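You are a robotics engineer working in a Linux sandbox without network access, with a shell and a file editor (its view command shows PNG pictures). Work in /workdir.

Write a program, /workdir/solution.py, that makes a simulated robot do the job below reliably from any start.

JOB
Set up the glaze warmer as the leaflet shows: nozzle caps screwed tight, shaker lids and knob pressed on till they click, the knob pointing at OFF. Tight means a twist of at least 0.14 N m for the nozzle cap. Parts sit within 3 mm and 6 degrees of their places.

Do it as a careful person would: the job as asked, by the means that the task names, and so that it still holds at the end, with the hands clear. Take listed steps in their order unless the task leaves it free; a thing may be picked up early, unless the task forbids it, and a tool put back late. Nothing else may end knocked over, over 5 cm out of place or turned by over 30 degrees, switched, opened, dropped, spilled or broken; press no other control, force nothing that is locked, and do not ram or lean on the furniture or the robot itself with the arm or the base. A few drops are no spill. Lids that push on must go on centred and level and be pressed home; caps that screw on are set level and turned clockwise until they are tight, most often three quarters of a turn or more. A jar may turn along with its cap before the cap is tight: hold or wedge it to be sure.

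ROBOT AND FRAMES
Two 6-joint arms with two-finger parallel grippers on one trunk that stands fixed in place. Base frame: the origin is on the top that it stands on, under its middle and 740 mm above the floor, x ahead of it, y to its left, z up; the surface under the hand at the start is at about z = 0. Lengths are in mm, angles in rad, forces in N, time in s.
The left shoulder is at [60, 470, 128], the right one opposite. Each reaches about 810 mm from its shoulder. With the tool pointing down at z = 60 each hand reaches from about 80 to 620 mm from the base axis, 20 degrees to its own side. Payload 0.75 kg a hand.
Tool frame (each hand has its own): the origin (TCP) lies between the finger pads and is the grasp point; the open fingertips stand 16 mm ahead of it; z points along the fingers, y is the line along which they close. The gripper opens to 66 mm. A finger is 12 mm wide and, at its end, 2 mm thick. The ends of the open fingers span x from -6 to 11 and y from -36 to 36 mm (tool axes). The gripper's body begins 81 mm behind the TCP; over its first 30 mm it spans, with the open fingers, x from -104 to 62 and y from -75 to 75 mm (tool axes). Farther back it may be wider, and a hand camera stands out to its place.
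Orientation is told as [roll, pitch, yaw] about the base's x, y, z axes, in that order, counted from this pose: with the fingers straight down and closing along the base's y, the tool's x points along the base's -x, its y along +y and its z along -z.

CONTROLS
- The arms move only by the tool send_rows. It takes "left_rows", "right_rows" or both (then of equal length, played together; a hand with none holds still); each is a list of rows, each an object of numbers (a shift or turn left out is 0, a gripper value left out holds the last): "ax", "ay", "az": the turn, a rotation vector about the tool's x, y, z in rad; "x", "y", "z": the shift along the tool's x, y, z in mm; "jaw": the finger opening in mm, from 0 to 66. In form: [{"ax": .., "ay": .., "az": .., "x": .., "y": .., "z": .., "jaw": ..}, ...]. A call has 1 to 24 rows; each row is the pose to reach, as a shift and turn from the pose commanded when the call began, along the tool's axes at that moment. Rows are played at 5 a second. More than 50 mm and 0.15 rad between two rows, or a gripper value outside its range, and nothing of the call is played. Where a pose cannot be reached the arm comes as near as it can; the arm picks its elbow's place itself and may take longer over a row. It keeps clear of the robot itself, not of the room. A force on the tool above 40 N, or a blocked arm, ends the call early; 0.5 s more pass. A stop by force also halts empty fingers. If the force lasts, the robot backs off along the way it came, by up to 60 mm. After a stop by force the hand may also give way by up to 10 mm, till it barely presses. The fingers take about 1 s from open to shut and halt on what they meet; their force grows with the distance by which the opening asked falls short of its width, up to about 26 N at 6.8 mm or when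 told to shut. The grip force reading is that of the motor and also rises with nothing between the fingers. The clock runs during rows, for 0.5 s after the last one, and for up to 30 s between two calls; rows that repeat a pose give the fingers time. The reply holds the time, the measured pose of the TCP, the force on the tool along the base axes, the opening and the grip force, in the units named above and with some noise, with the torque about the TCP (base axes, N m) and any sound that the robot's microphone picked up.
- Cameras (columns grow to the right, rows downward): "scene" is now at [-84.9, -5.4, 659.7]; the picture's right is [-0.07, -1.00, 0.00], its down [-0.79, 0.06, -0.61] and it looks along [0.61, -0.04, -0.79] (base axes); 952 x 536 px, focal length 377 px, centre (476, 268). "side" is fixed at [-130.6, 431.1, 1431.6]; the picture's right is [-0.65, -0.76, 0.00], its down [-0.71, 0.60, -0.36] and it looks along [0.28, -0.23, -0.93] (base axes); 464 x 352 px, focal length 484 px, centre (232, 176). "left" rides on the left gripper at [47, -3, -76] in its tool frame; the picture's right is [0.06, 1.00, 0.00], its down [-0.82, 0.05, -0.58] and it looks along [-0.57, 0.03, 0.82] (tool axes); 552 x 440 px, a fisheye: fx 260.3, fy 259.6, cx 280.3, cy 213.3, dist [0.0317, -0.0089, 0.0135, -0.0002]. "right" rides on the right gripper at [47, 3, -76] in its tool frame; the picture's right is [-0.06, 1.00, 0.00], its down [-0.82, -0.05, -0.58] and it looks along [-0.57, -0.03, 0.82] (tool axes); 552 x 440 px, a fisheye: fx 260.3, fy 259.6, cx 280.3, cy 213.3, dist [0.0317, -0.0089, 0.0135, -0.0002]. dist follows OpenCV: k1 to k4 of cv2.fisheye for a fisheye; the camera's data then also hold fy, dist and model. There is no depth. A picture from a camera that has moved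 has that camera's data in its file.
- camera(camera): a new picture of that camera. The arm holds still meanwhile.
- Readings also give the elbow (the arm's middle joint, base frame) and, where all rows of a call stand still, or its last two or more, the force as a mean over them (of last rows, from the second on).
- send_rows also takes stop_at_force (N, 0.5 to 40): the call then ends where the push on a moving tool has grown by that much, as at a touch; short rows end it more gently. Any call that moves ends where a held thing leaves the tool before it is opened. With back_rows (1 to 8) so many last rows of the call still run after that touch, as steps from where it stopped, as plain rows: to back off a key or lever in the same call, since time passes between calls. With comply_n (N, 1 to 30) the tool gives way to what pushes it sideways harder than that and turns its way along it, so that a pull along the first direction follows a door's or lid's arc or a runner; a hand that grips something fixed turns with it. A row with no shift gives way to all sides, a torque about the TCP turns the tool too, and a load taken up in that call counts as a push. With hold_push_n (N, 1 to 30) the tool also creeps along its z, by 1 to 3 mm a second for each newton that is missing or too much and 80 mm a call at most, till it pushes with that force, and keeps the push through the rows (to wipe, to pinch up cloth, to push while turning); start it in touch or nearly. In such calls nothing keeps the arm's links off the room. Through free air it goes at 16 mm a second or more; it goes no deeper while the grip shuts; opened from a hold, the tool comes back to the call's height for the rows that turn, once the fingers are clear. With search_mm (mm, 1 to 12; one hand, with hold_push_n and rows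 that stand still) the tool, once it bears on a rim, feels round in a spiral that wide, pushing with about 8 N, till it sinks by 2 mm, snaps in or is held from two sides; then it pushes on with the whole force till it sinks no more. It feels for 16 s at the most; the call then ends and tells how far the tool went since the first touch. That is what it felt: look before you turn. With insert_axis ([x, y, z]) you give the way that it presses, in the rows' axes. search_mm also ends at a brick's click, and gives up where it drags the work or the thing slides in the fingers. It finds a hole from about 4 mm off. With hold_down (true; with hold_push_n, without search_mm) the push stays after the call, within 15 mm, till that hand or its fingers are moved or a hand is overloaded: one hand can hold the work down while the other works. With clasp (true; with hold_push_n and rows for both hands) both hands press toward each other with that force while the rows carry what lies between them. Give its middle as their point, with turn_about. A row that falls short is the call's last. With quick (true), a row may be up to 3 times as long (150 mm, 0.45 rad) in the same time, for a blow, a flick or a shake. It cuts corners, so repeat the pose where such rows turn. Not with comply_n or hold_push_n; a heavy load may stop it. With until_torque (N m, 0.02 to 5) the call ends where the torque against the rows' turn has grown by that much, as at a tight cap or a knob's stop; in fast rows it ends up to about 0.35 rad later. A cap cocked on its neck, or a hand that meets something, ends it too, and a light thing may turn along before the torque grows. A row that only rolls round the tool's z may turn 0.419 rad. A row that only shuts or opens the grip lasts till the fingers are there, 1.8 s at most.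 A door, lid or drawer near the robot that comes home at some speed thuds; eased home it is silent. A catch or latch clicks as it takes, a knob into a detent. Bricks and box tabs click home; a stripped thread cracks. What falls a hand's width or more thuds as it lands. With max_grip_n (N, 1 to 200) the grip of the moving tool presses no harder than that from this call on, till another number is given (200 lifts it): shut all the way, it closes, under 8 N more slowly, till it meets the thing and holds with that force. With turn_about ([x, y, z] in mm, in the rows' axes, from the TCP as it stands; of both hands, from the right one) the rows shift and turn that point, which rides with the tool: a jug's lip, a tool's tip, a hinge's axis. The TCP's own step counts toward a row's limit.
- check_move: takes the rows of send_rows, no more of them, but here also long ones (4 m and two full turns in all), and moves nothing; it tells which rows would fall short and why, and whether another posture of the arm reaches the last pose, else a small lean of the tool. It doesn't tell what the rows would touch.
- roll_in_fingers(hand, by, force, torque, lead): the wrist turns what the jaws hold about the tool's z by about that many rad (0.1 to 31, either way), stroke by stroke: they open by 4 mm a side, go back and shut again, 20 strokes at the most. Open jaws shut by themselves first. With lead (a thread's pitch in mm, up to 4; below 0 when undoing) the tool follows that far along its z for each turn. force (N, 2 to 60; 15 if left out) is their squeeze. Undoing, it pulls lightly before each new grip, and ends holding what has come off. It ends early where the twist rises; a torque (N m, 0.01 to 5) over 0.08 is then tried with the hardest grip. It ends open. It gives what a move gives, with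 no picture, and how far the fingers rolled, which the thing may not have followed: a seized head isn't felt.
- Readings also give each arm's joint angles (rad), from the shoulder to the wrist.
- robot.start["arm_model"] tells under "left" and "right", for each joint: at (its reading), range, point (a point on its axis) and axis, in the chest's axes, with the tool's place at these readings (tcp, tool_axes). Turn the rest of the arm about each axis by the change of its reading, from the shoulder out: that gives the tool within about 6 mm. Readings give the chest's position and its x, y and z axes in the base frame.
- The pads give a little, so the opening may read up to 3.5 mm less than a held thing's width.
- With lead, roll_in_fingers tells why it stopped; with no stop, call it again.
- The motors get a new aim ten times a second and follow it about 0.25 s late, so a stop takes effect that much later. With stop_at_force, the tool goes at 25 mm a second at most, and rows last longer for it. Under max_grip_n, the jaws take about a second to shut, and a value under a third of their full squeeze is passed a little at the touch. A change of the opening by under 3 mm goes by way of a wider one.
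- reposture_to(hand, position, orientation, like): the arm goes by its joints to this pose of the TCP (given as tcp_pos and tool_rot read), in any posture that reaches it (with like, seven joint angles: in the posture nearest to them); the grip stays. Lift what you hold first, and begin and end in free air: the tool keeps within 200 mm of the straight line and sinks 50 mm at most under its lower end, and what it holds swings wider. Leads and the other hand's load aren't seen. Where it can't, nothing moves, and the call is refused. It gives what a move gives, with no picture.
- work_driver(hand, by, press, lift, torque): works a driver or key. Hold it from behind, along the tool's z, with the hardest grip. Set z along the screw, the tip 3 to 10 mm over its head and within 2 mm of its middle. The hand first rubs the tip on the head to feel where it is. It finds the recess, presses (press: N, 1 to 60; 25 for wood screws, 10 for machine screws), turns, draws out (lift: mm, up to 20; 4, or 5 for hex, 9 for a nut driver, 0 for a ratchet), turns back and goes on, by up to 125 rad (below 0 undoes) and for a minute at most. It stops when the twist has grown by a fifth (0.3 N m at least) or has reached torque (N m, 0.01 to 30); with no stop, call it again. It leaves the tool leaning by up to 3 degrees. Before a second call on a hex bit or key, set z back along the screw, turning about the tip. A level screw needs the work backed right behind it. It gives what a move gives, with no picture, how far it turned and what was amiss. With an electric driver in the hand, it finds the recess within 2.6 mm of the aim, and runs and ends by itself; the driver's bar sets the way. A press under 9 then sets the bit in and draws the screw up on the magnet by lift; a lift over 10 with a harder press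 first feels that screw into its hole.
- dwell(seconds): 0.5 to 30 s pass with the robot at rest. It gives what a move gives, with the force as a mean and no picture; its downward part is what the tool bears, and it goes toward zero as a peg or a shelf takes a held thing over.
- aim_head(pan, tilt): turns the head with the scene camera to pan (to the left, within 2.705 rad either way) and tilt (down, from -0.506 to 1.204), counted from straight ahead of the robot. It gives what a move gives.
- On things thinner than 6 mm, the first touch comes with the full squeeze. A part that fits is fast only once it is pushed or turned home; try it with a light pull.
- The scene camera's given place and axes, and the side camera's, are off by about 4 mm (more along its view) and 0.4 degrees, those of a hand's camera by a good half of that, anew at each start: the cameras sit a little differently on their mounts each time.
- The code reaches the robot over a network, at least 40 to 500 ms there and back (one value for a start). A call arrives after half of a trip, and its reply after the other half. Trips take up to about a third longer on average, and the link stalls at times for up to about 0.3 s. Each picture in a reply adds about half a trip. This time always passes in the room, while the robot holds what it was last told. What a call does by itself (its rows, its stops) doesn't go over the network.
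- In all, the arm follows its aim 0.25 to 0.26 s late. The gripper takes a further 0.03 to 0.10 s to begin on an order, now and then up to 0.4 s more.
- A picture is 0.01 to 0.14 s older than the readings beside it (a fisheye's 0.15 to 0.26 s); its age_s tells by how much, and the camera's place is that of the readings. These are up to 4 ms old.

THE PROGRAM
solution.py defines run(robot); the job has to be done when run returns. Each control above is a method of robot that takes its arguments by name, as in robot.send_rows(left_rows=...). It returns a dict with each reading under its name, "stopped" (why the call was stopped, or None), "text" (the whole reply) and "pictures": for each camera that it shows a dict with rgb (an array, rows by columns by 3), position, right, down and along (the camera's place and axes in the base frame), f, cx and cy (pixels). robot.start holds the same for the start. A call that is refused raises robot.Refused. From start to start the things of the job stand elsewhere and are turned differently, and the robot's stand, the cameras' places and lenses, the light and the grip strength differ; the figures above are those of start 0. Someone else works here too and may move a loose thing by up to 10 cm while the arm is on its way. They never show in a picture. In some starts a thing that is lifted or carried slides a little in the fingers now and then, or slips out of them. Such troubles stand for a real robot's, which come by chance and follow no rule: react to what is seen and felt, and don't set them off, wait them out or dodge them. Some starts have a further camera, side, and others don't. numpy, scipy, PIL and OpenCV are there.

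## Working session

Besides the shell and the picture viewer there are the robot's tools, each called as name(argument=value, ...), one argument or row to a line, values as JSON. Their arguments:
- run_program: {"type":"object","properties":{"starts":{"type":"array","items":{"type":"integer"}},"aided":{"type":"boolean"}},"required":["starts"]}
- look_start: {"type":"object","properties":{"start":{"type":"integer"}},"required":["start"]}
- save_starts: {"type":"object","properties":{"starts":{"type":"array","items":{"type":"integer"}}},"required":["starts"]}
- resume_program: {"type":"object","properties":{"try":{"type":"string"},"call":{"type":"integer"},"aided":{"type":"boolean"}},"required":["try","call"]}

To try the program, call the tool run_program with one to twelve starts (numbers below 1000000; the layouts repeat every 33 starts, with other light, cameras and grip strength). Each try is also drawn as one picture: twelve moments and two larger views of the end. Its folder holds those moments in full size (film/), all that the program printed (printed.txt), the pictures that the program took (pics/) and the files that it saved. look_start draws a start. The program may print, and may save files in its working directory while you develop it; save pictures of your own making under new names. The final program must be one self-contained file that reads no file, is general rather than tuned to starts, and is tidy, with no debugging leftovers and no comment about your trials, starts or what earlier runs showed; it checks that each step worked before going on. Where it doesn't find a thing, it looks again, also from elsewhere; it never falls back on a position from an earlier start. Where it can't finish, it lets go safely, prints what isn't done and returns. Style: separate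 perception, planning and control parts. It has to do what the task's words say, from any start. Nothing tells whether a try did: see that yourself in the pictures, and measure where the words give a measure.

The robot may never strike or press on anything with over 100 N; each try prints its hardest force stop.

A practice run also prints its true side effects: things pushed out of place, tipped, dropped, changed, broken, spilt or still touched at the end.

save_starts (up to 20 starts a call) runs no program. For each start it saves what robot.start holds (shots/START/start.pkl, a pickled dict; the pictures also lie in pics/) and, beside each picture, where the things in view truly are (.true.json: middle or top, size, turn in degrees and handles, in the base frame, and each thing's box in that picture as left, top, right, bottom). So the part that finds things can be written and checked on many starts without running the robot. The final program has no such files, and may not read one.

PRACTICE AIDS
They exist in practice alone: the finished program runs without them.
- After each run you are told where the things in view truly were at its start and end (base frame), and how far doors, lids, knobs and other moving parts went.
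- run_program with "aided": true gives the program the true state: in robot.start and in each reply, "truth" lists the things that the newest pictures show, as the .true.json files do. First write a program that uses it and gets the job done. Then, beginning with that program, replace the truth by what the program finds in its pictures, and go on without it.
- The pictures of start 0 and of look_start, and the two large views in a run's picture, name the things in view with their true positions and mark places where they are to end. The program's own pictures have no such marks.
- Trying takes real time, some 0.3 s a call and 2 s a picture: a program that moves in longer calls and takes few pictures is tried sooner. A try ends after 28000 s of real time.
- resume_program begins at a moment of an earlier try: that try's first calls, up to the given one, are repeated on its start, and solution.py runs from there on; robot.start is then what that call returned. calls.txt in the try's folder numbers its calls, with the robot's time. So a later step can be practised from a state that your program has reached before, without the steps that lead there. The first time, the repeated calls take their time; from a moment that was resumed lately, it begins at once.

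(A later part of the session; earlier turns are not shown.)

View /workdir/v/a.png

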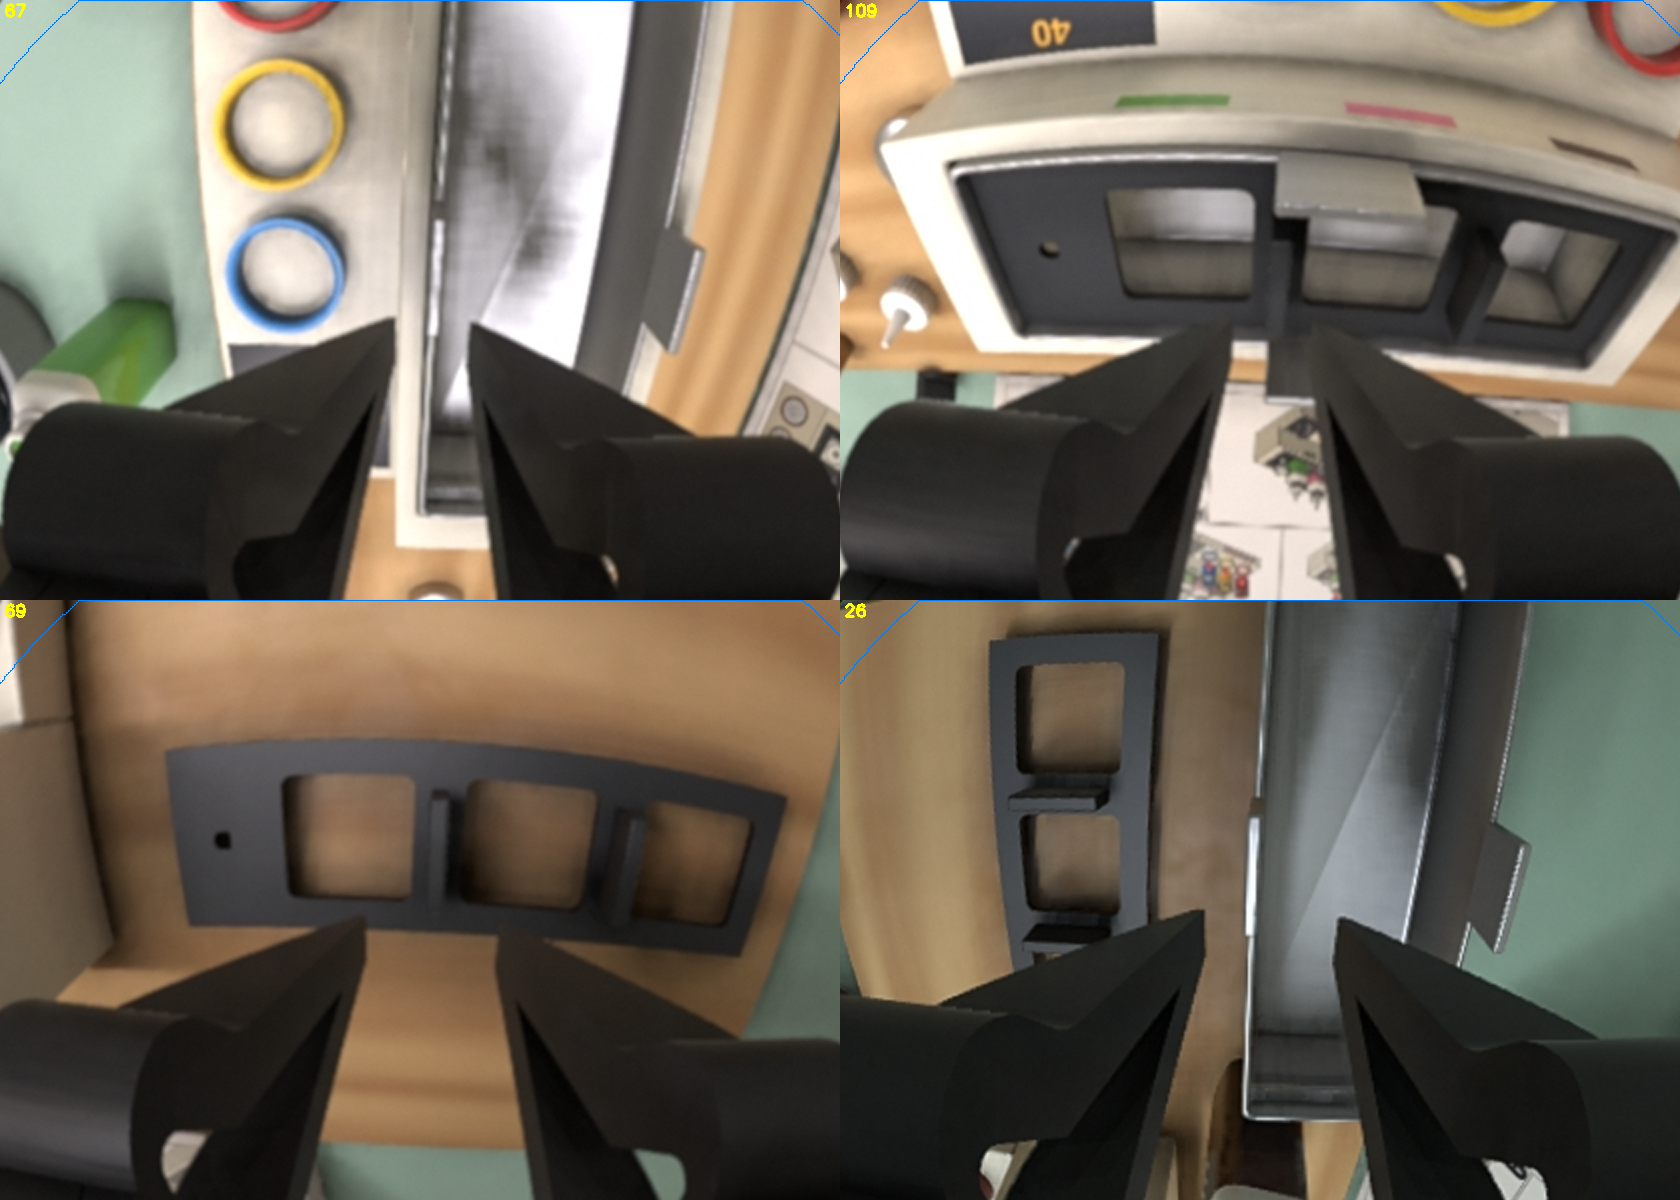

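```bash
cd /workdir; ls; wc -l src/*.py dev/*.py
```

```text
dev
exp
pics
runs
shots
solution.py
src
start0
v
   289 src/a_geometry.py
    54 src/b_colours.py
   207 src/b_models.py
   234 src/c_picture.py
   183 src/d_world.py
   345 src/e_search.py
   176 src/f_eyes.py
   261 src/g_plan.py
   142 src/h_control.py
   222 src/i_job.py
    53 dev/ba1.py
    68 dev/ba2.py
    13 dev/ba3.py
    43 dev/boxcam.py
    43 dev/colours.py
    43 dev/det.py
     6 dev/ed.py
    26 dev/exp.py
    27 dev/exp005.py
    34 dev/fing.py
    21 dev/gmm.py
    41 dev/hook.py
    28 dev/joints.py
    22 dev/lib.py
     7 dev/make.py
    12 dev/mont.py
    66 dev/pshapes.py
    18 dev/t.py
    15 dev/truth.py
    27 dev/view.py
  2726 total
```

```bash
cd /workdir; cat src/a_geometry.py
```

```text
"""Sets up the glaze warmer as its leaflet shows.

Lengths are in mm, angles in rad.  A pose is a 4 x 4 matrix.  A twist is a turn (rotation vector)
about a pose's own origin followed by a shift, both along the axes of the outer frame.

The file has five parts: geometry, models of the things, perception, planning and control, and
the job that ties them together.
"""
import functools
import itertools
from dataclasses import dataclass, field

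import cv2
import numpy as np
from scipy.linalg import block_diag
from scipy.optimize import least_squares
from scipy.spatial import ConvexHull
from scipy.spatial.distance import cdist
from scipy.spatial.transform import Rotation

# ======================================================================================
# Geometry
# ======================================================================================

X, Y, Z = np.eye(3)
DEG = np.pi / 180


def turn(vector):
    """The rotation matrix of a rotation vector, or a stack of them."""
    vector = np.asarray(vector, float)
    return cv2.Rodrigues(vector)[0] if vector.ndim == 1 else Rotation.from_rotvec(vector).as_matrix()


def turn_vector(matrix):
    """The rotation vector of a rotation matrix."""
    sine = np.array([matrix[2, 1] - matrix[1, 2], matrix[0, 2] - matrix[2, 0], matrix[1, 0] - matrix[0, 1]]) / 2
    if np.trace(matrix) > 2.9999:
        return sine
    return cv2.Rodrigues(np.ascontiguousarray(matrix))[0].ravel()


def about(axis, angles):
    """Rotation matrices about a coordinate axis (0, 1 or 2)."""
    u, v = (axis + 1) % 3, (axis + 2) % 3
    result = np.zeros(np.shape(angles) + (3, 3))
    result[..., axis, axis] = 1
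    result[..., u, u] = result[..., v, v] = np.cos(angles)
    result[..., v, u] = np.sin(angles)
    result[..., u, v] = -result[..., v, u]
    return result


def pose(rotation=np.eye(3), position=(0, 0, 0)):
    result = np.zeros(np.broadcast_shapes(np.shape(rotation)[:-2], np.shape(position)[:-1]) + (4, 4))
    result[..., :3, :3], result[..., :3, 3], result[..., 3, 3] = rotation, position, 1
    return result


def inverse(frame):
    return pose(frame[:3, :3].T, -frame[:3, :3].T @ frame[:3, 3])


def carry(frame, points):
    """Points given in a frame (or in each of a stack of frames), expressed in the outer frame."""
    turned = np.asarray(points) @ np.swapaxes(frame[..., :3, :3], -1, -2)
    return turned + (frame[..., :3, 3] if np.ndim(points) == 1 else frame[..., None, :3, 3])


def shifted(frame, shift):
    return pose(frame[..., :3, :3], frame[..., :3, 3] + shift)


def turned_about(frame, vector, point):
    rotation = turn(vector)
    return pose(rotation, point - rotation @ point) @ frame


def twisted(frame, twist):
    return pose(turn(twist[..., :3]) @ frame[..., :3, :3], frame[..., :3, 3] + twist[..., 3:])


def twist_between(start, end):
    return np.r_[turn_vector(end[:3, :3] @ start[:3, :3].T), end[:3, 3] - start[:3, 3]]


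def length(vectors):
    return np.sqrt(np.einsum("...i,...i->...", vectors, vectors))


def unit(vectors):
    vectors = np.asarray(vectors, float)
    return vectors / np.maximum(length(vectors), 1e-12)[..., None]


def cross(a, b):
    return np.stack([a[..., 1] * b[..., 2] - a[..., 2] * b[..., 1],
                     a[..., 2] * b[..., 0] - a[..., 0] * b[..., 2],
                     a[..., 0] * b[..., 1] - a[..., 1] * b[..., 0]], axis=-1)


def swing(start, end):
    """The shortest rotation vector that takes one direction to another."""
    axis = cross(start, end)
    return unit(axis) * np.arctan2(length(axis), start @ end)


def wrapped(angle, period=2 * np.pi):
    return (angle + period / 2) % period - period / 2


def tilt_of(frame):
    return float(np.arccos(np.clip(frame[2, 2], -1, 1)))


def heading(vector):
    return float(np.arctan2(vector[1], vector[0]))


def lever(arm):
    """Maps a twist about one point to the same motion as a twist about the point `arm` further on."""
    result = np.eye(6)
    result[3:, :3] = cross(np.eye(3), np.asarray(arm, float)).T
    return result


def spread(turns, shifts):
    """The covariance of a twist with these standard deviations."""
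    return np.diag(np.r_[np.broadcast_to(turns, 3), np.broadcast_to(shifts, 3)] ** 2.0)


def lattice(*axes):
    return np.stack(np.meshgrid(*axes, indexing="ij"), axis=-1).reshape(-1, len(axes)).astype(float)


class Solid:
    """A surface of flat convex faces, with sample points along its edges."""

    def __init__(self, faces, materials, pitch=3.0):
        faces = np.asarray(faces, float)
        normals = cross(faces[:, 2] - faces[:, 0], faces[:, 3] - faces[:, 1])
        real = length(normals) > 1e-6
        self.faces, self.normals = faces[real], unit(normals[real])
        self.materials = np.broadcast_to(materials, len(faces))[real]
        self.corners = np.unique(self.faces.reshape(-1, 3).round(3), axis=0)
        self.centre = (self.corners.min(0) + self.corners.max(0)) / 2
        self.radius = length(self.corners - self.centre).max()
        self._sample_edges(pitch)

    def _sample_edges(self, pitch):
        neighbours = {}
        for index, face in enumerate((self.faces.round(3) + 0.0).tolist()):
            for a, b in zip(face, face[1:] + face[:1]):
                if a != b:
                    neighbours.setdefault(tuple(sorted((tuple(a), tuple(b)))), []).append(index)
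        rows = []
        for (a, b), pair in neighbours.items():
            first, second = self.normals[pair[0]], self.normals[pair[-1]]
            drawn = len(pair) == 1 or first @ second < 0.6 or self.materials[pair[0]] != self.materials[pair[-1]]
            if drawn or first @ second < 0.9999:
                span = np.subtract(b, a)
                count = int(np.ceil(length(span) / pitch))
                rows += [[*(a + span * (k + 0.5) / count), *(span / count), *first, *second, drawn]
                         for k in range(count)]
        rows = np.array(rows)
        self.points, self.spans = rows[:, 0:3], rows[:, 3:6]
        self.sides, self.drawn = rows[:, 6:12].reshape(-1, 2, 3), rows[:, 12] > 0

    def outline(self, eye):
        """Middles and spans of the edge pieces that show as lines from `eye`, hidden or not."""
        facing = np.einsum("nij,nj->ni", self.sides, eye - self.points) > 0
        shown = (facing[:, 0] != facing[:, 1]) | (facing[:, 0] & self.drawn)
        return self.points[shown], self.spans[shown]

    def cast(self, eye, rays, depth, material):
        """Lowers `depth` and sets `material` for the unit rays from `eye` that meet this solid first."""
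        middle = self.centre - eye
        reach = middle @ middle - self.radius ** 2
        near = np.flatnonzero(rays @ middle > np.sqrt(reach)) if reach > 0 else np.arange(len(rays))
        if not len(near):
            return
        height = np.einsum("ij,ij->i", self.faces[:, 0] - eye, self.normals)
        front = np.flatnonzero(height < -1e-6)
        faces = self.faces[front] - eye
        walls = unit(cross(faces, np.roll(faces, -1, axis=1))).astype(np.float32)
        bundle = rays[near].astype(np.float32)
        inside = bundle @ walls[:, 0].T <= 1e-6
        for side in (1, 2, 3):
            inside &= bundle @ walls[:, side].T <= 1e-6
        ray, face = np.divmod(np.flatnonzero(inside), max(len(front), 1))
        ray, face = near[ray], front[face]
        distance = height[face] / np.minimum(np.einsum("ij,ij->i", rays[ray], self.normals[face]), -1e-9)
        order = np.argsort(-distance)
        order = order[distance[order] < depth[ray[order]]]
        depth[ray[order]] = distance[order]
        material[ray[order]] = self.materials[face[order]]


def lathe(profile, at=(0, 0, 0), steps=7, pitch=3.0):
    """A solid round the z axis.  A profile row is (radius, z, material of the band that follows),
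    and may add the half lengths of straight sides along x and y, which make a rounded rectangle."""
    angles = (np.arange(4)[:, None] + np.linspace(0, 1, steps + 1)).ravel() * np.pi / 2
    circle = np.c_[np.cos(angles), np.sin(angles)]
    quadrant = np.repeat([[1, 1], [-1, 1], [-1, -1], [1, -1]], steps + 1, axis=0)
    rings = np.array([np.c_[row[0] * circle + quadrant * (row[3:] or (0, 0)), np.full(len(angles), row[1])]
                      for row in profile]) + at
    ahead = np.roll(rings, -1, axis=1)
    faces = np.stack([rings[:-1], ahead[:-1], ahead[1:], rings[1:]], axis=2)
    return Solid(faces.reshape(-1, 4, 3), np.repeat([row[2] for row in profile[:-1]], len(angles)), pitch)


def blocks(boxes, material, pitch=3.0):
    """A solid made by adding (1) and cutting (0) boxes in turn: (fill, x0, x1, y0, y1, z0, z1)."""
    boxes = np.array(boxes, float).round(3)
    cuts = [np.unique(boxes[:, 1 + 2 * axis:3 + 2 * axis]) for axis in range(3)]
    full = np.zeros([len(c) + 1 for c in cuts], int)
    for box in boxes:
        full[tuple(slice(*(np.searchsorted(c, box[1 + 2 * k:3 + 2 * k]) + 1)) for k, c in enumerate(cuts))] = box[0]
    faces = []
    for axis in range(3):
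        u, v = (axis + 1) % 3, (axis + 2) % 3
        change = np.diff(full, axis=axis)
        for cell in np.argwhere(change):
            face = np.full((4, 3), cuts[axis][cell[axis]])
            face[:, u] = cuts[u][cell[u] - np.array([1, 0, 0, 1])]
            face[:, v] = cuts[v][cell[v] - np.array([1, 1, 0, 0])]
            faces.append(face if change[tuple(cell)] < 0 else face[::-1])
    return Solid(faces, material, pitch)


def hull(points, material, pitch=3.0):
    """The convex solid round some points."""
    shell = ConvexHull(points)
    faces = shell.points[shell.simplices[:, [0, 1, 2, 2]]]
    inward = np.einsum("ij,ij->i", cross(faces[:, 1] - faces[:, 0], faces[:, 2] - faces[:, 0]),
                       shell.equations[:, :3]) < 0
    faces[inward] = faces[inward, ::-1]
    return Solid(faces, material, pitch)


def patch(x0, x1, y0, y1, z, material, pitch=3.0):
    """A painted rectangle that faces up."""
    return Solid([[(x0, y0, z), (x1, y0, z), (x1, y1, z), (x0, y1, z)]], material, pitch)


def farthest_apart(points, count):
    chosen, distance = [0], np.inf
    for _ in range(min(count, len(points)) - 1):
        distance = np.minimum(distance, length(points - points[chosen[-1]]))
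        chosen.append(distance.argmax())
    return points[chosen]


def footprint_distance(points, box):
    """Signed distance in x and y of points from a rounded box (x0, x1, y0, y1, z0, z1, corner radius)."""
    x = abs(points[..., 0] - (box[0] + box[1]) / 2) - ((box[1] - box[0]) / 2 - box[6])
    y = abs(points[..., 1] - (box[2] + box[3]) / 2) - ((box[3] - box[2]) / 2 - box[6])
    return np.sqrt(np.maximum(x, 0) ** 2 + np.maximum(y, 0) ** 2) + np.minimum(np.maximum(x, y), 0) - box[6]


def box_distance(points, box):
    """Signed distance of points from a rounded box."""
    side = footprint_distance(points, box)
    level = abs(points[..., 2] - (box[4] + box[5]) / 2) - (box[5] - box[4]) / 2
    return np.sqrt(np.maximum(side, 0) ** 2 + np.maximum(level, 0) ** 2) + np.minimum(np.maximum(side, level), 0)


@dataclass(eq=False)
class Body:
    """Solids at a pose that is known up to the covariance `doubt` of a twist."""
    solids: list
    pose: np.ndarray
    doubt: np.ndarray = field(default_factory=lambda: spread(1e-4, 1e-2))

    def outline(self, eye):
        local = carry(inverse(self.pose), eye)
        points, spans = zip(*(solid.outline(local) for solid in self.solids))
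        return carry(self.pose, np.vstack(points)), np.vstack(spans) @ self.pose[:3, :3].T


def cast(bodies, eye, rays):
    """How far unit rays from `eye` get, and which material they meet (-1 for none)."""
    depth, material = np.full(len(rays), np.inf), np.full(len(rays), -1)
    for body in bodies:
        local_eye, local_rays = carry(inverse(body.pose), eye), rays @ body.pose[:3, :3]
        for solid in body.solids:
            solid.cast(local_eye, local_rays, depth, material)
    return depth, material
```

```bash
cd /workdir; cat src/b_models.py; head -c 1200 src/b_colours.py
```

```text
DOWN = np.diag([-1.0, 1.0, -1.0])
PINCH = np.array([3.7, 0.0, 11.0])
FULL_GAP = 66.0
FISHEYE_CIRCLE = 280
GRIPPER_ROW = 405
EDGE_SLOPE = 0.05


@dataclass(eq=False)
class Grip:
    """A way to hold a part: the tool's pose in the part's frame, the width held, and a penalty."""
    pose: np.ndarray
    width: float
    cost: float


def grips(point, width, headings, tilts, cost=0.0):
    """Grips that pinch a part at `point`, from above and leaning to either side (degrees)."""
    rotations = [turn(Z * angle * DEG) @ turn(Y * tilt * DEG) @ DOWN
                 for angle in headings for tilt in sorted({*tilts, *np.negative(tilts)})]
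    return [Grip(pose(rotation, point - rotation @ PINCH), width, cost) for rotation in rotations]


@dataclass(eq=False)
class Kind:
    """A sort of thing.  Its frame has the origin under its middle and z up as it is mounted."""
    name: str
    solids: list
    colour: int
    bounds: list                    # rounded boxes that enclose it: x0, x1, y0, y1, z0, z1, corner radius
    folds: int = 1                  # how many turns about z leave it as it is; ROUND for all
    rests: tuple = ((0, 0),)        # how it can lie on a level top: tilt and spin in degrees
    grips: list = field(default_factory=list)
    squat: bool = False             # whether it falls back onto its foot when let go at a slant

    def __post_init__(self):
        self.bounds = np.array(self.bounds, float)
        self.rests = [turn(Y * tilt * DEG) @ turn(Z * spin * DEG) for tilt, spin in self.rests]
        self.spins = np.array([pose(turn(Z * 2 * np.pi * k / self.folds)) for k in range(self.folds)])
        corners = np.vstack([solid.corners for solid in self.solids])
        self.centre = (corners.min(0) + corners.max(0)) / 2
        self.radius = length(corners - self.centre).max()
        self.shell = corners[ConvexHull(corners).vertices]
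        edges = np.vstack([solid.points for solid in self.solids])
        self.outside = np.r_[farthest_apart(self.shell, 32), farthest_apart(edges, 72)]


ROUND = 24
LEANS = (0, 15, 30, 45, 60, 75, 90)

INSERT = Kind(
    "water insert",
    [blocks([(1, -111, 111, -37, 37, 0, 62), (1, -17, 17, -37, 37, 0, 85.5),
             (0, -109, 109, -35, 35, 55, 85.5), (0, -105, 105, -35, 35, 3, 85.5)], PAN, 4.1)],
    PAN, [(-111, 111, -37, 37, 0, 55, 0), (-111, 111, 35, 37, 0, 62, 0), (-111, 111, -37, -35, 0, 62, 0),
          (-111, -109, -37, 37, 0, 62, 0), (109, 111, -37, 37, 0, 62, 0), (-17, 17, 35, 37, 0, 86, 0),
          (-17, 17, -37, -35, 0, 86, 0)], folds=2,
    grips=grips((0, 36.5, 72), 3, (0, 180), (0, 12, 24)))

PLATE = Kind(
    "well plate",
    [blocks([(1, -107.5, 107.5, -33.5, 33.5, 0, 3), (0, 86, 92, -3, 3, 0, 3)]
            + [(0, x - 21.7, x + 21.7, -21.7, 21.7, 0, 3) for x in (-75, -15, 45)]
            + [(1, x - 2.5, x + 2.5, -18, 18, 0, 21.5) for x in (-45, 15)], BLACK, 4.1)],
    BLACK, [(-108, 108, -34, 34, 0, 4, 0), (-48, -42, -18, 18, 0, 22, 0), (12, 18, -18, 18, 0, 22, 0)],
    grips=grips((15, 0, 12), 5, (90, 270), (0, 12, 24)))


def bottle(name, colour):
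    profile = [(0, 0, colour), (9, 0, colour, 12, 12), (9, 82.2, WHITE, 12, 12), (9, 93, WHITE, 12, 12),
               (16.2, 103.7, WHITE), (12.2, 105, WHITE), (12.2, 117, WHITE), (9.1, 117, colour), (0, 116, colour)]
    return Kind(f"{name} bottle", [lathe(profile, steps=5)], colour,
                [(-21, 21, -21, 21, 0, 102, 9), (-13, 13, -13, 13, 0, 118, 13)], folds=4, rests=((0, 0), (90, 0)),
                grips=grips((0, 0, 84), 42, (0,), LEANS[:3]) + grips((0, 0, 66), 42, (0,), LEANS[2:]))


def shaker(name, colour):
    profile = [(0, 0, colour), (19.9, 0, colour), (19.9, 43.2, WHITE), (19.9, 52.5, WHITE), (18.5, 54, WHITE),
               (18.5, 59.3, WHITE), (15.6, 59.3, colour), (0, 58.5, colour)]
    return Kind(f"{name} shaker", [lathe(profile)], colour, [(-20, 20, -20, 20, 0, 60, 20)], folds=ROUND,
                rests=((0, 0), (90, 0)), grips=grips((0, 0, 36), 40, (0,), LEANS))


BOTTLES = [bottle("chocolate", BROWN), bottle("strawberry", PINK), bottle("pandan", GREEN)]
SHAKERS = [shaker("red", RED), shaker("yellow", YELLOW), shaker("blue", BLUE)]

CAP = Kind(
    "nozzle cap",
    [lathe([(r, z, WHITE) for r, z in
            ((0, 14), (13.5, 14), (13.5, 0), (16.2, 0), (16.2, 16), (5.6, 17), (2.2, 42), (0, 42))])],
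    WHITE, [(-16.5, 16.5, -16.5, 16.5, 0, 17, 16.5), (-5, 5, -5, 5, 0, 42, 5)], folds=ROUND,
    rests=((0, 0), (90, 0), (117, 0)), grips=grips((0, 0, 9), 32.6, (0,), LEANS + (7,)), squat=True)

LID = Kind(
    "shaker lid",
    [lathe([(r, z, STEEL) for r, z in ((0, 0), (21.5, 0), (21.5, 13), (19, 14.5), (0, 16))])],
    STEEL, [(-21.5, 21.5, -21.5, 21.5, 0, 16, 21.5)], folds=ROUND,
    grips=grips((0, 0, 8.5), 43, (0,), LEANS[:4]), squat=True)

THERMOMETER = Kind(
    "thermometer",
    [lathe([(r, z, STEEL) for r, z in
            ((0, 0), (2.5, 4), (2.5, 42), (7, 42), (7, 65), (16.5, 65), (16.5, 77), (0, 77))], steps=6)],
    STEEL, [(-16.5, 16.5, -16.5, 16.5, 65, 77, 16.5), (-7, 7, -7, 7, 42, 65, 7), (-3, 3, -3, 3, 0, 42, 3)],
    folds=ROUND, rests=((77.5, 0),), grips=grips((0, 0, 70.5), 33, (0,), LEANS + (38,)))

KNOB = Kind(
    "heat knob",
    [lathe([(0, 0, BLACK), (16, 0, BLACK), (16, 5, BLACK), (0, 5, BLACK)]),
     hull([(x, y, z) for x, y in ((-14.8, -6.2), (-14.8, 6.2), (8.3, -6.2), (8.3, 6.2), (18.4, 0))
           for z in (5, 20.8)], BLACK),
     patch(1.8, 16.2, -1.5, 1.5, 21, WHITE)],
    BLACK, [(-16, 16, -16, 16, 0, 6, 16), (-15, 19, -6.5, 6.5, 0, 21, 3)], rests=((0, 0), (121, 90), (121, -90)),
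    grips=grips((0, 0, 13), 12.4, (0, 180), LEANS) + grips((0, 0, 5), 32, (0, 40, 140, 180, 220, 320), LEANS[2:], 2),
    squat=True)

BOARD_TOP, DECK_TOP, WARMER_TOP = 12.0, 42.0, 90.0

WARMER = Kind(
    "warmer",
    [blocks([(1, -89.8, 89.8, -134.7, 134.7, BOARD_TOP, DECK_TOP), (1, -5.7, 89.8, -134.7, 134.7, BOARD_TOP, WARMER_TOP),
             (0, 3.7, 80.3, -112.8, 112.8, 34, WARMER_TOP)], CREAM, 4),
     *[lathe([(24.5, DECK_TOP, colour), (24.5, 53.2, colour), (20.8, 53.2, colour), (20.8, DECK_TOP, colour)], (-53, y, 0))
       for y, colour in ((98, RED), (38, YELLOW), (-22, BLUE))],
     patch(-86, -10, -126.8, -57.1, DECK_TOP + 0.4, BLACK),
     lathe([(7.9, DECK_TOP, STEEL), (7.9, 45, STEEL), (2.5, 45, STEEL), (2.5, 55, STEEL), (0, 55, STEEL)], (-44, -92, 0), 4),
     lathe([(10, 0, WOOD, 144.6, 409.6), (10, BOARD_TOP, WOOD, 144.6, 409.6), (0, BOARD_TOP, WOOD)], (50, 0, 0), 3, 7.3),
     lathe([(12, BOARD_TOP, WOOD), (12, 58, WOOD), (3.5, 58, BLACK), (0, 58, BLACK)], (170, -330, 0), 5)],
    CREAM, [(-105, 205, -420, 420, 0, BOARD_TOP, 10), (20, 70, 190, 380, 0, 20, 0), (-90, 90, -135, 135, 0, DECK_TOP, 0),
            (-6, 90, -135, 135, 0, WARMER_TOP, 0), (158, 182, -342, -318, 0, 58, 12), (-47, -41, -95, -89, 0, 55, 3),
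            *[(-77.5, -28.5, y - 24.5, y + 24.5, 0, 53, 24.5) for y in (98, 38, -22)]])
GROUND_BOXES = 4

LEAFLET = Kind(
    "leaflet", [hull([(x, y, z) for y in (-211, 211) for x, z in ((0, 0), (0, 304), (2, 0), (2, 304))], UNKNOWN, 6.1)],
    UNKNOWN, [(0, 160, -212, 212, 0, 305, 0)])
LEAFLET_POSE = pose(turn(Y * 0.5), (219, 0, 0))

# The table top, the wall to the left of the warmer and the wall behind it, in the warmer's frame.
TABLE_TOP = patch(-700, 420, -1200, 625, 0, TABLE, 500)
ROOM_BOUNDS = np.array([(-2e3, 2e3, -2e3, 2e3, -500, 0, 0), (-2e3, 2e3, 625, 2e3, 0, 2e3, 0), (420, 2e3, -2e3, 2e3, 0, 2e3, 0)])

# The finger on the tool's +y side, with y counted from its pad, as two convex pieces.
FINGER = [np.array([(8.6, 0, 16.5), (-1.2, 0, 16.5), (8.6, 2.2, 16.5), (-1.2, 2.2, 16.5),
                    (-27.5, 7.3, -55), (-21, 23, -55), (19, 23.3, -34), (19, 5, -34)]),
          np.array([(x, y, z) for y in (6, 24) for x, z in ((20, -36), (27, -47), (28, -57), (21, -82), (-17, -82), (-17, -55))])]
FINGER_SOLIDS = [hull(points, BLACK, 6) for points in FINGER]
# Pieces of a finger's silhouette in its hand's camera, each with the finger on its right.
FINGER_LINES = np.array([[(14.7, 14.8, -13.4), (9.4, 3.9, 12.6)], [(6.2, 0, 16.6), (1.2, 0, 16.6)],
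                         [(-3.3, 0.6, 10.8), (-25, 6.6, -48.2)]])
# Boxes round the rest of the gripper in the tool's frame: rail, camera, bracket and motor.
GRIPPER_BOXES = [(-32, 32, -75, 75, -125, -81), (33, 62, -17, 17, -110, -66), (-104, -30, -30, 30, -150, -88),
                 (-40, 40, -42, 42, -215, -120)]
# Upright cylinders round the arms' feet and the head's mast: x, y, radius and height.
ROBOT_POSTS = [(60, 470, 110, 22), (60, -470, 110, 22), (60, 470, 75, 160), (60, -470, 75, 160),
               (-80, 470, 95, 75), (-80, -470, 95, 75), (0, 0, 52, 45), (-10, 0, 28, 140), (-40, 0, 30, 280)]


class Chain:
    """The kinematics of one arm: waist, shoulder, elbow, forearm roll, wrist pitch and wrist roll."""
    UPPER, CRANK, FORE, HAND = 305.85, 0.19595, 300.0, 199.74
    LOW = np.array([-2.9, -1.7, 0.26, -2.6, 0.25, -2.94])
    HIGH = np.array([2.9, 1.2, 2.9, 2.6, 2.16, 2.94])

    def __init__(self, shoulder):
        self.shoulder = np.asarray(shoulder, float)
        self.sense = -np.sign(self.shoulder[1])

    def links(self, joints):
        """The tool's pose, the joints' axes, and a point on each axis."""
        waist, shoulder, elbow, roll, pitch, wrist = np.moveaxis(joints, -1, 0)
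        base = about(2, self.sense * waist)
        forearm = base @ about(1, shoulder + elbow) @ about(2, self.sense * roll)
        tool = forearm @ about(1, pitch) @ about(2, self.sense * wrist)
        middle = self.shoulder + self.UPPER * (base @ about(1, shoulder + self.CRANK))[..., 2]
        end = middle + self.FORE * forearm[..., 2]
        axes = [self.sense * base[..., 2], base[..., 1], base[..., 1],
                self.sense * forearm[..., 2], forearm[..., 1], self.sense * tool[..., 2]]
        start = np.broadcast_to(self.shoulder, end.shape)
        return pose(tool, end + self.HAND * tool[..., 2]), np.stack(axes, -2), np.stack([start, start, middle, end, end, end], -2)

    def forward(self, joints):
        return self.links(joints)[0]

    def jacobian(self, joints, point=None):
        """The twist about `point` (or the tool's origin) per radian of each joint."""
        tool, axes, places = self.links(joints)
        return np.c_[axes, cross(axes, (tool[:3, 3] if point is None else point) - places)].T

    def solve(self, tools):
        """Joint angles for tool poses.  Out of reach, the elbow's angle falls below its range."""
        reach = tools[..., :3, 3] - self.HAND * tools[..., :3, 2] - self.shoulder
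        span = length(reach)
        waist = np.arctan2(reach[..., 1], reach[..., 0])
        bend = np.arccos(np.clip((span ** 2 - self.UPPER ** 2 - self.FORE ** 2) / (2 * self.UPPER * self.FORE), -1, 1))
        lean = np.arccos(reach[..., 2] / span) - np.arctan2(self.FORE * np.sin(bend), self.UPPER + self.FORE * np.cos(bend))
        rest = np.swapaxes(about(2, waist) @ about(1, lean + bend), -1, -2) @ tools[..., :3, :3]
        beyond = np.maximum(span - self.UPPER - self.FORE, 0) / 100
        return np.stack([self.sense * waist, lean - self.CRANK, bend + self.CRANK - beyond,
                         self.sense * np.arctan2(rest[..., 1, 2], rest[..., 0, 2]),
                         np.arccos(np.clip(rest[..., 2, 2], -1, 1)),
                         self.sense * np.arctan2(rest[..., 2, 1], -rest[..., 2, 0])], axis=-1)

    def slack(self, joints):
        """How far the joints are from their nearest limit; negative beyond it."""
        return np.minimum(joints - self.LOW, self.HIGH - joints).min(-1)


# ======================================================================================
# Models: colours, parts, warmer and robot
# ======================================================================================

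TABLE, WOOD, CREAM, WHITE, STEEL, BLACK, BROWN, PINK, GREEN, RED, YELLOW, BLUE, PAN, UNKNOWN = range(14)
GROUND_TONES = np.array([(5.05, -0.125, 0.13), (4.92, 0.22, 0.345)])

# Each material is a mix of tones: material, share, three means and three deviations (see tones_of).
COLOURS = [
    (TABLE, 0.87, 5.10, -0.118, 0.124, 0.12, 0.014, 0.014),
    (TABLE, 0.13, 4.79, -0.126, 0.143, 0.17, 0.020, 0.017),
    (WOOD, 0.52, 5.00, 0.205, 0.334, 0.15, 0.017, 0.032),
    (WOOD, 0.35, 4.87, 0.234, 0.371, 0.15, 0.019, 0.027),
    (WOOD, 0.13, 4.59, 0.237, 0.349, 0.21, 0.020, 0.031),
    (CREAM, 0.45, 5.29, 0.035, 0.108, 0.19, 0.015, 0.025),
    (CREAM, 0.38, 4.93, 0.054, 0.164, 0.21, 0.016, 0.026),
    (CREAM, 0.17, 4.78, 0.116, 0.226, 0.16, 0.021, 0.021),
    (WHITE, 0.45, 5.38, 0.019, 0.057, 0.12, 0.016, 0.021),
    (WHITE, 0.38, 5.13, 0.034, 0.092, 0.16, 0.018, 0.021),
    (WHITE, 0.17, 4.84, 0.069, 0.154, 0.17, 0.043, 0.032),
    (STEEL, 0.48, 5.00, 0.010, 0.048, 0.
```

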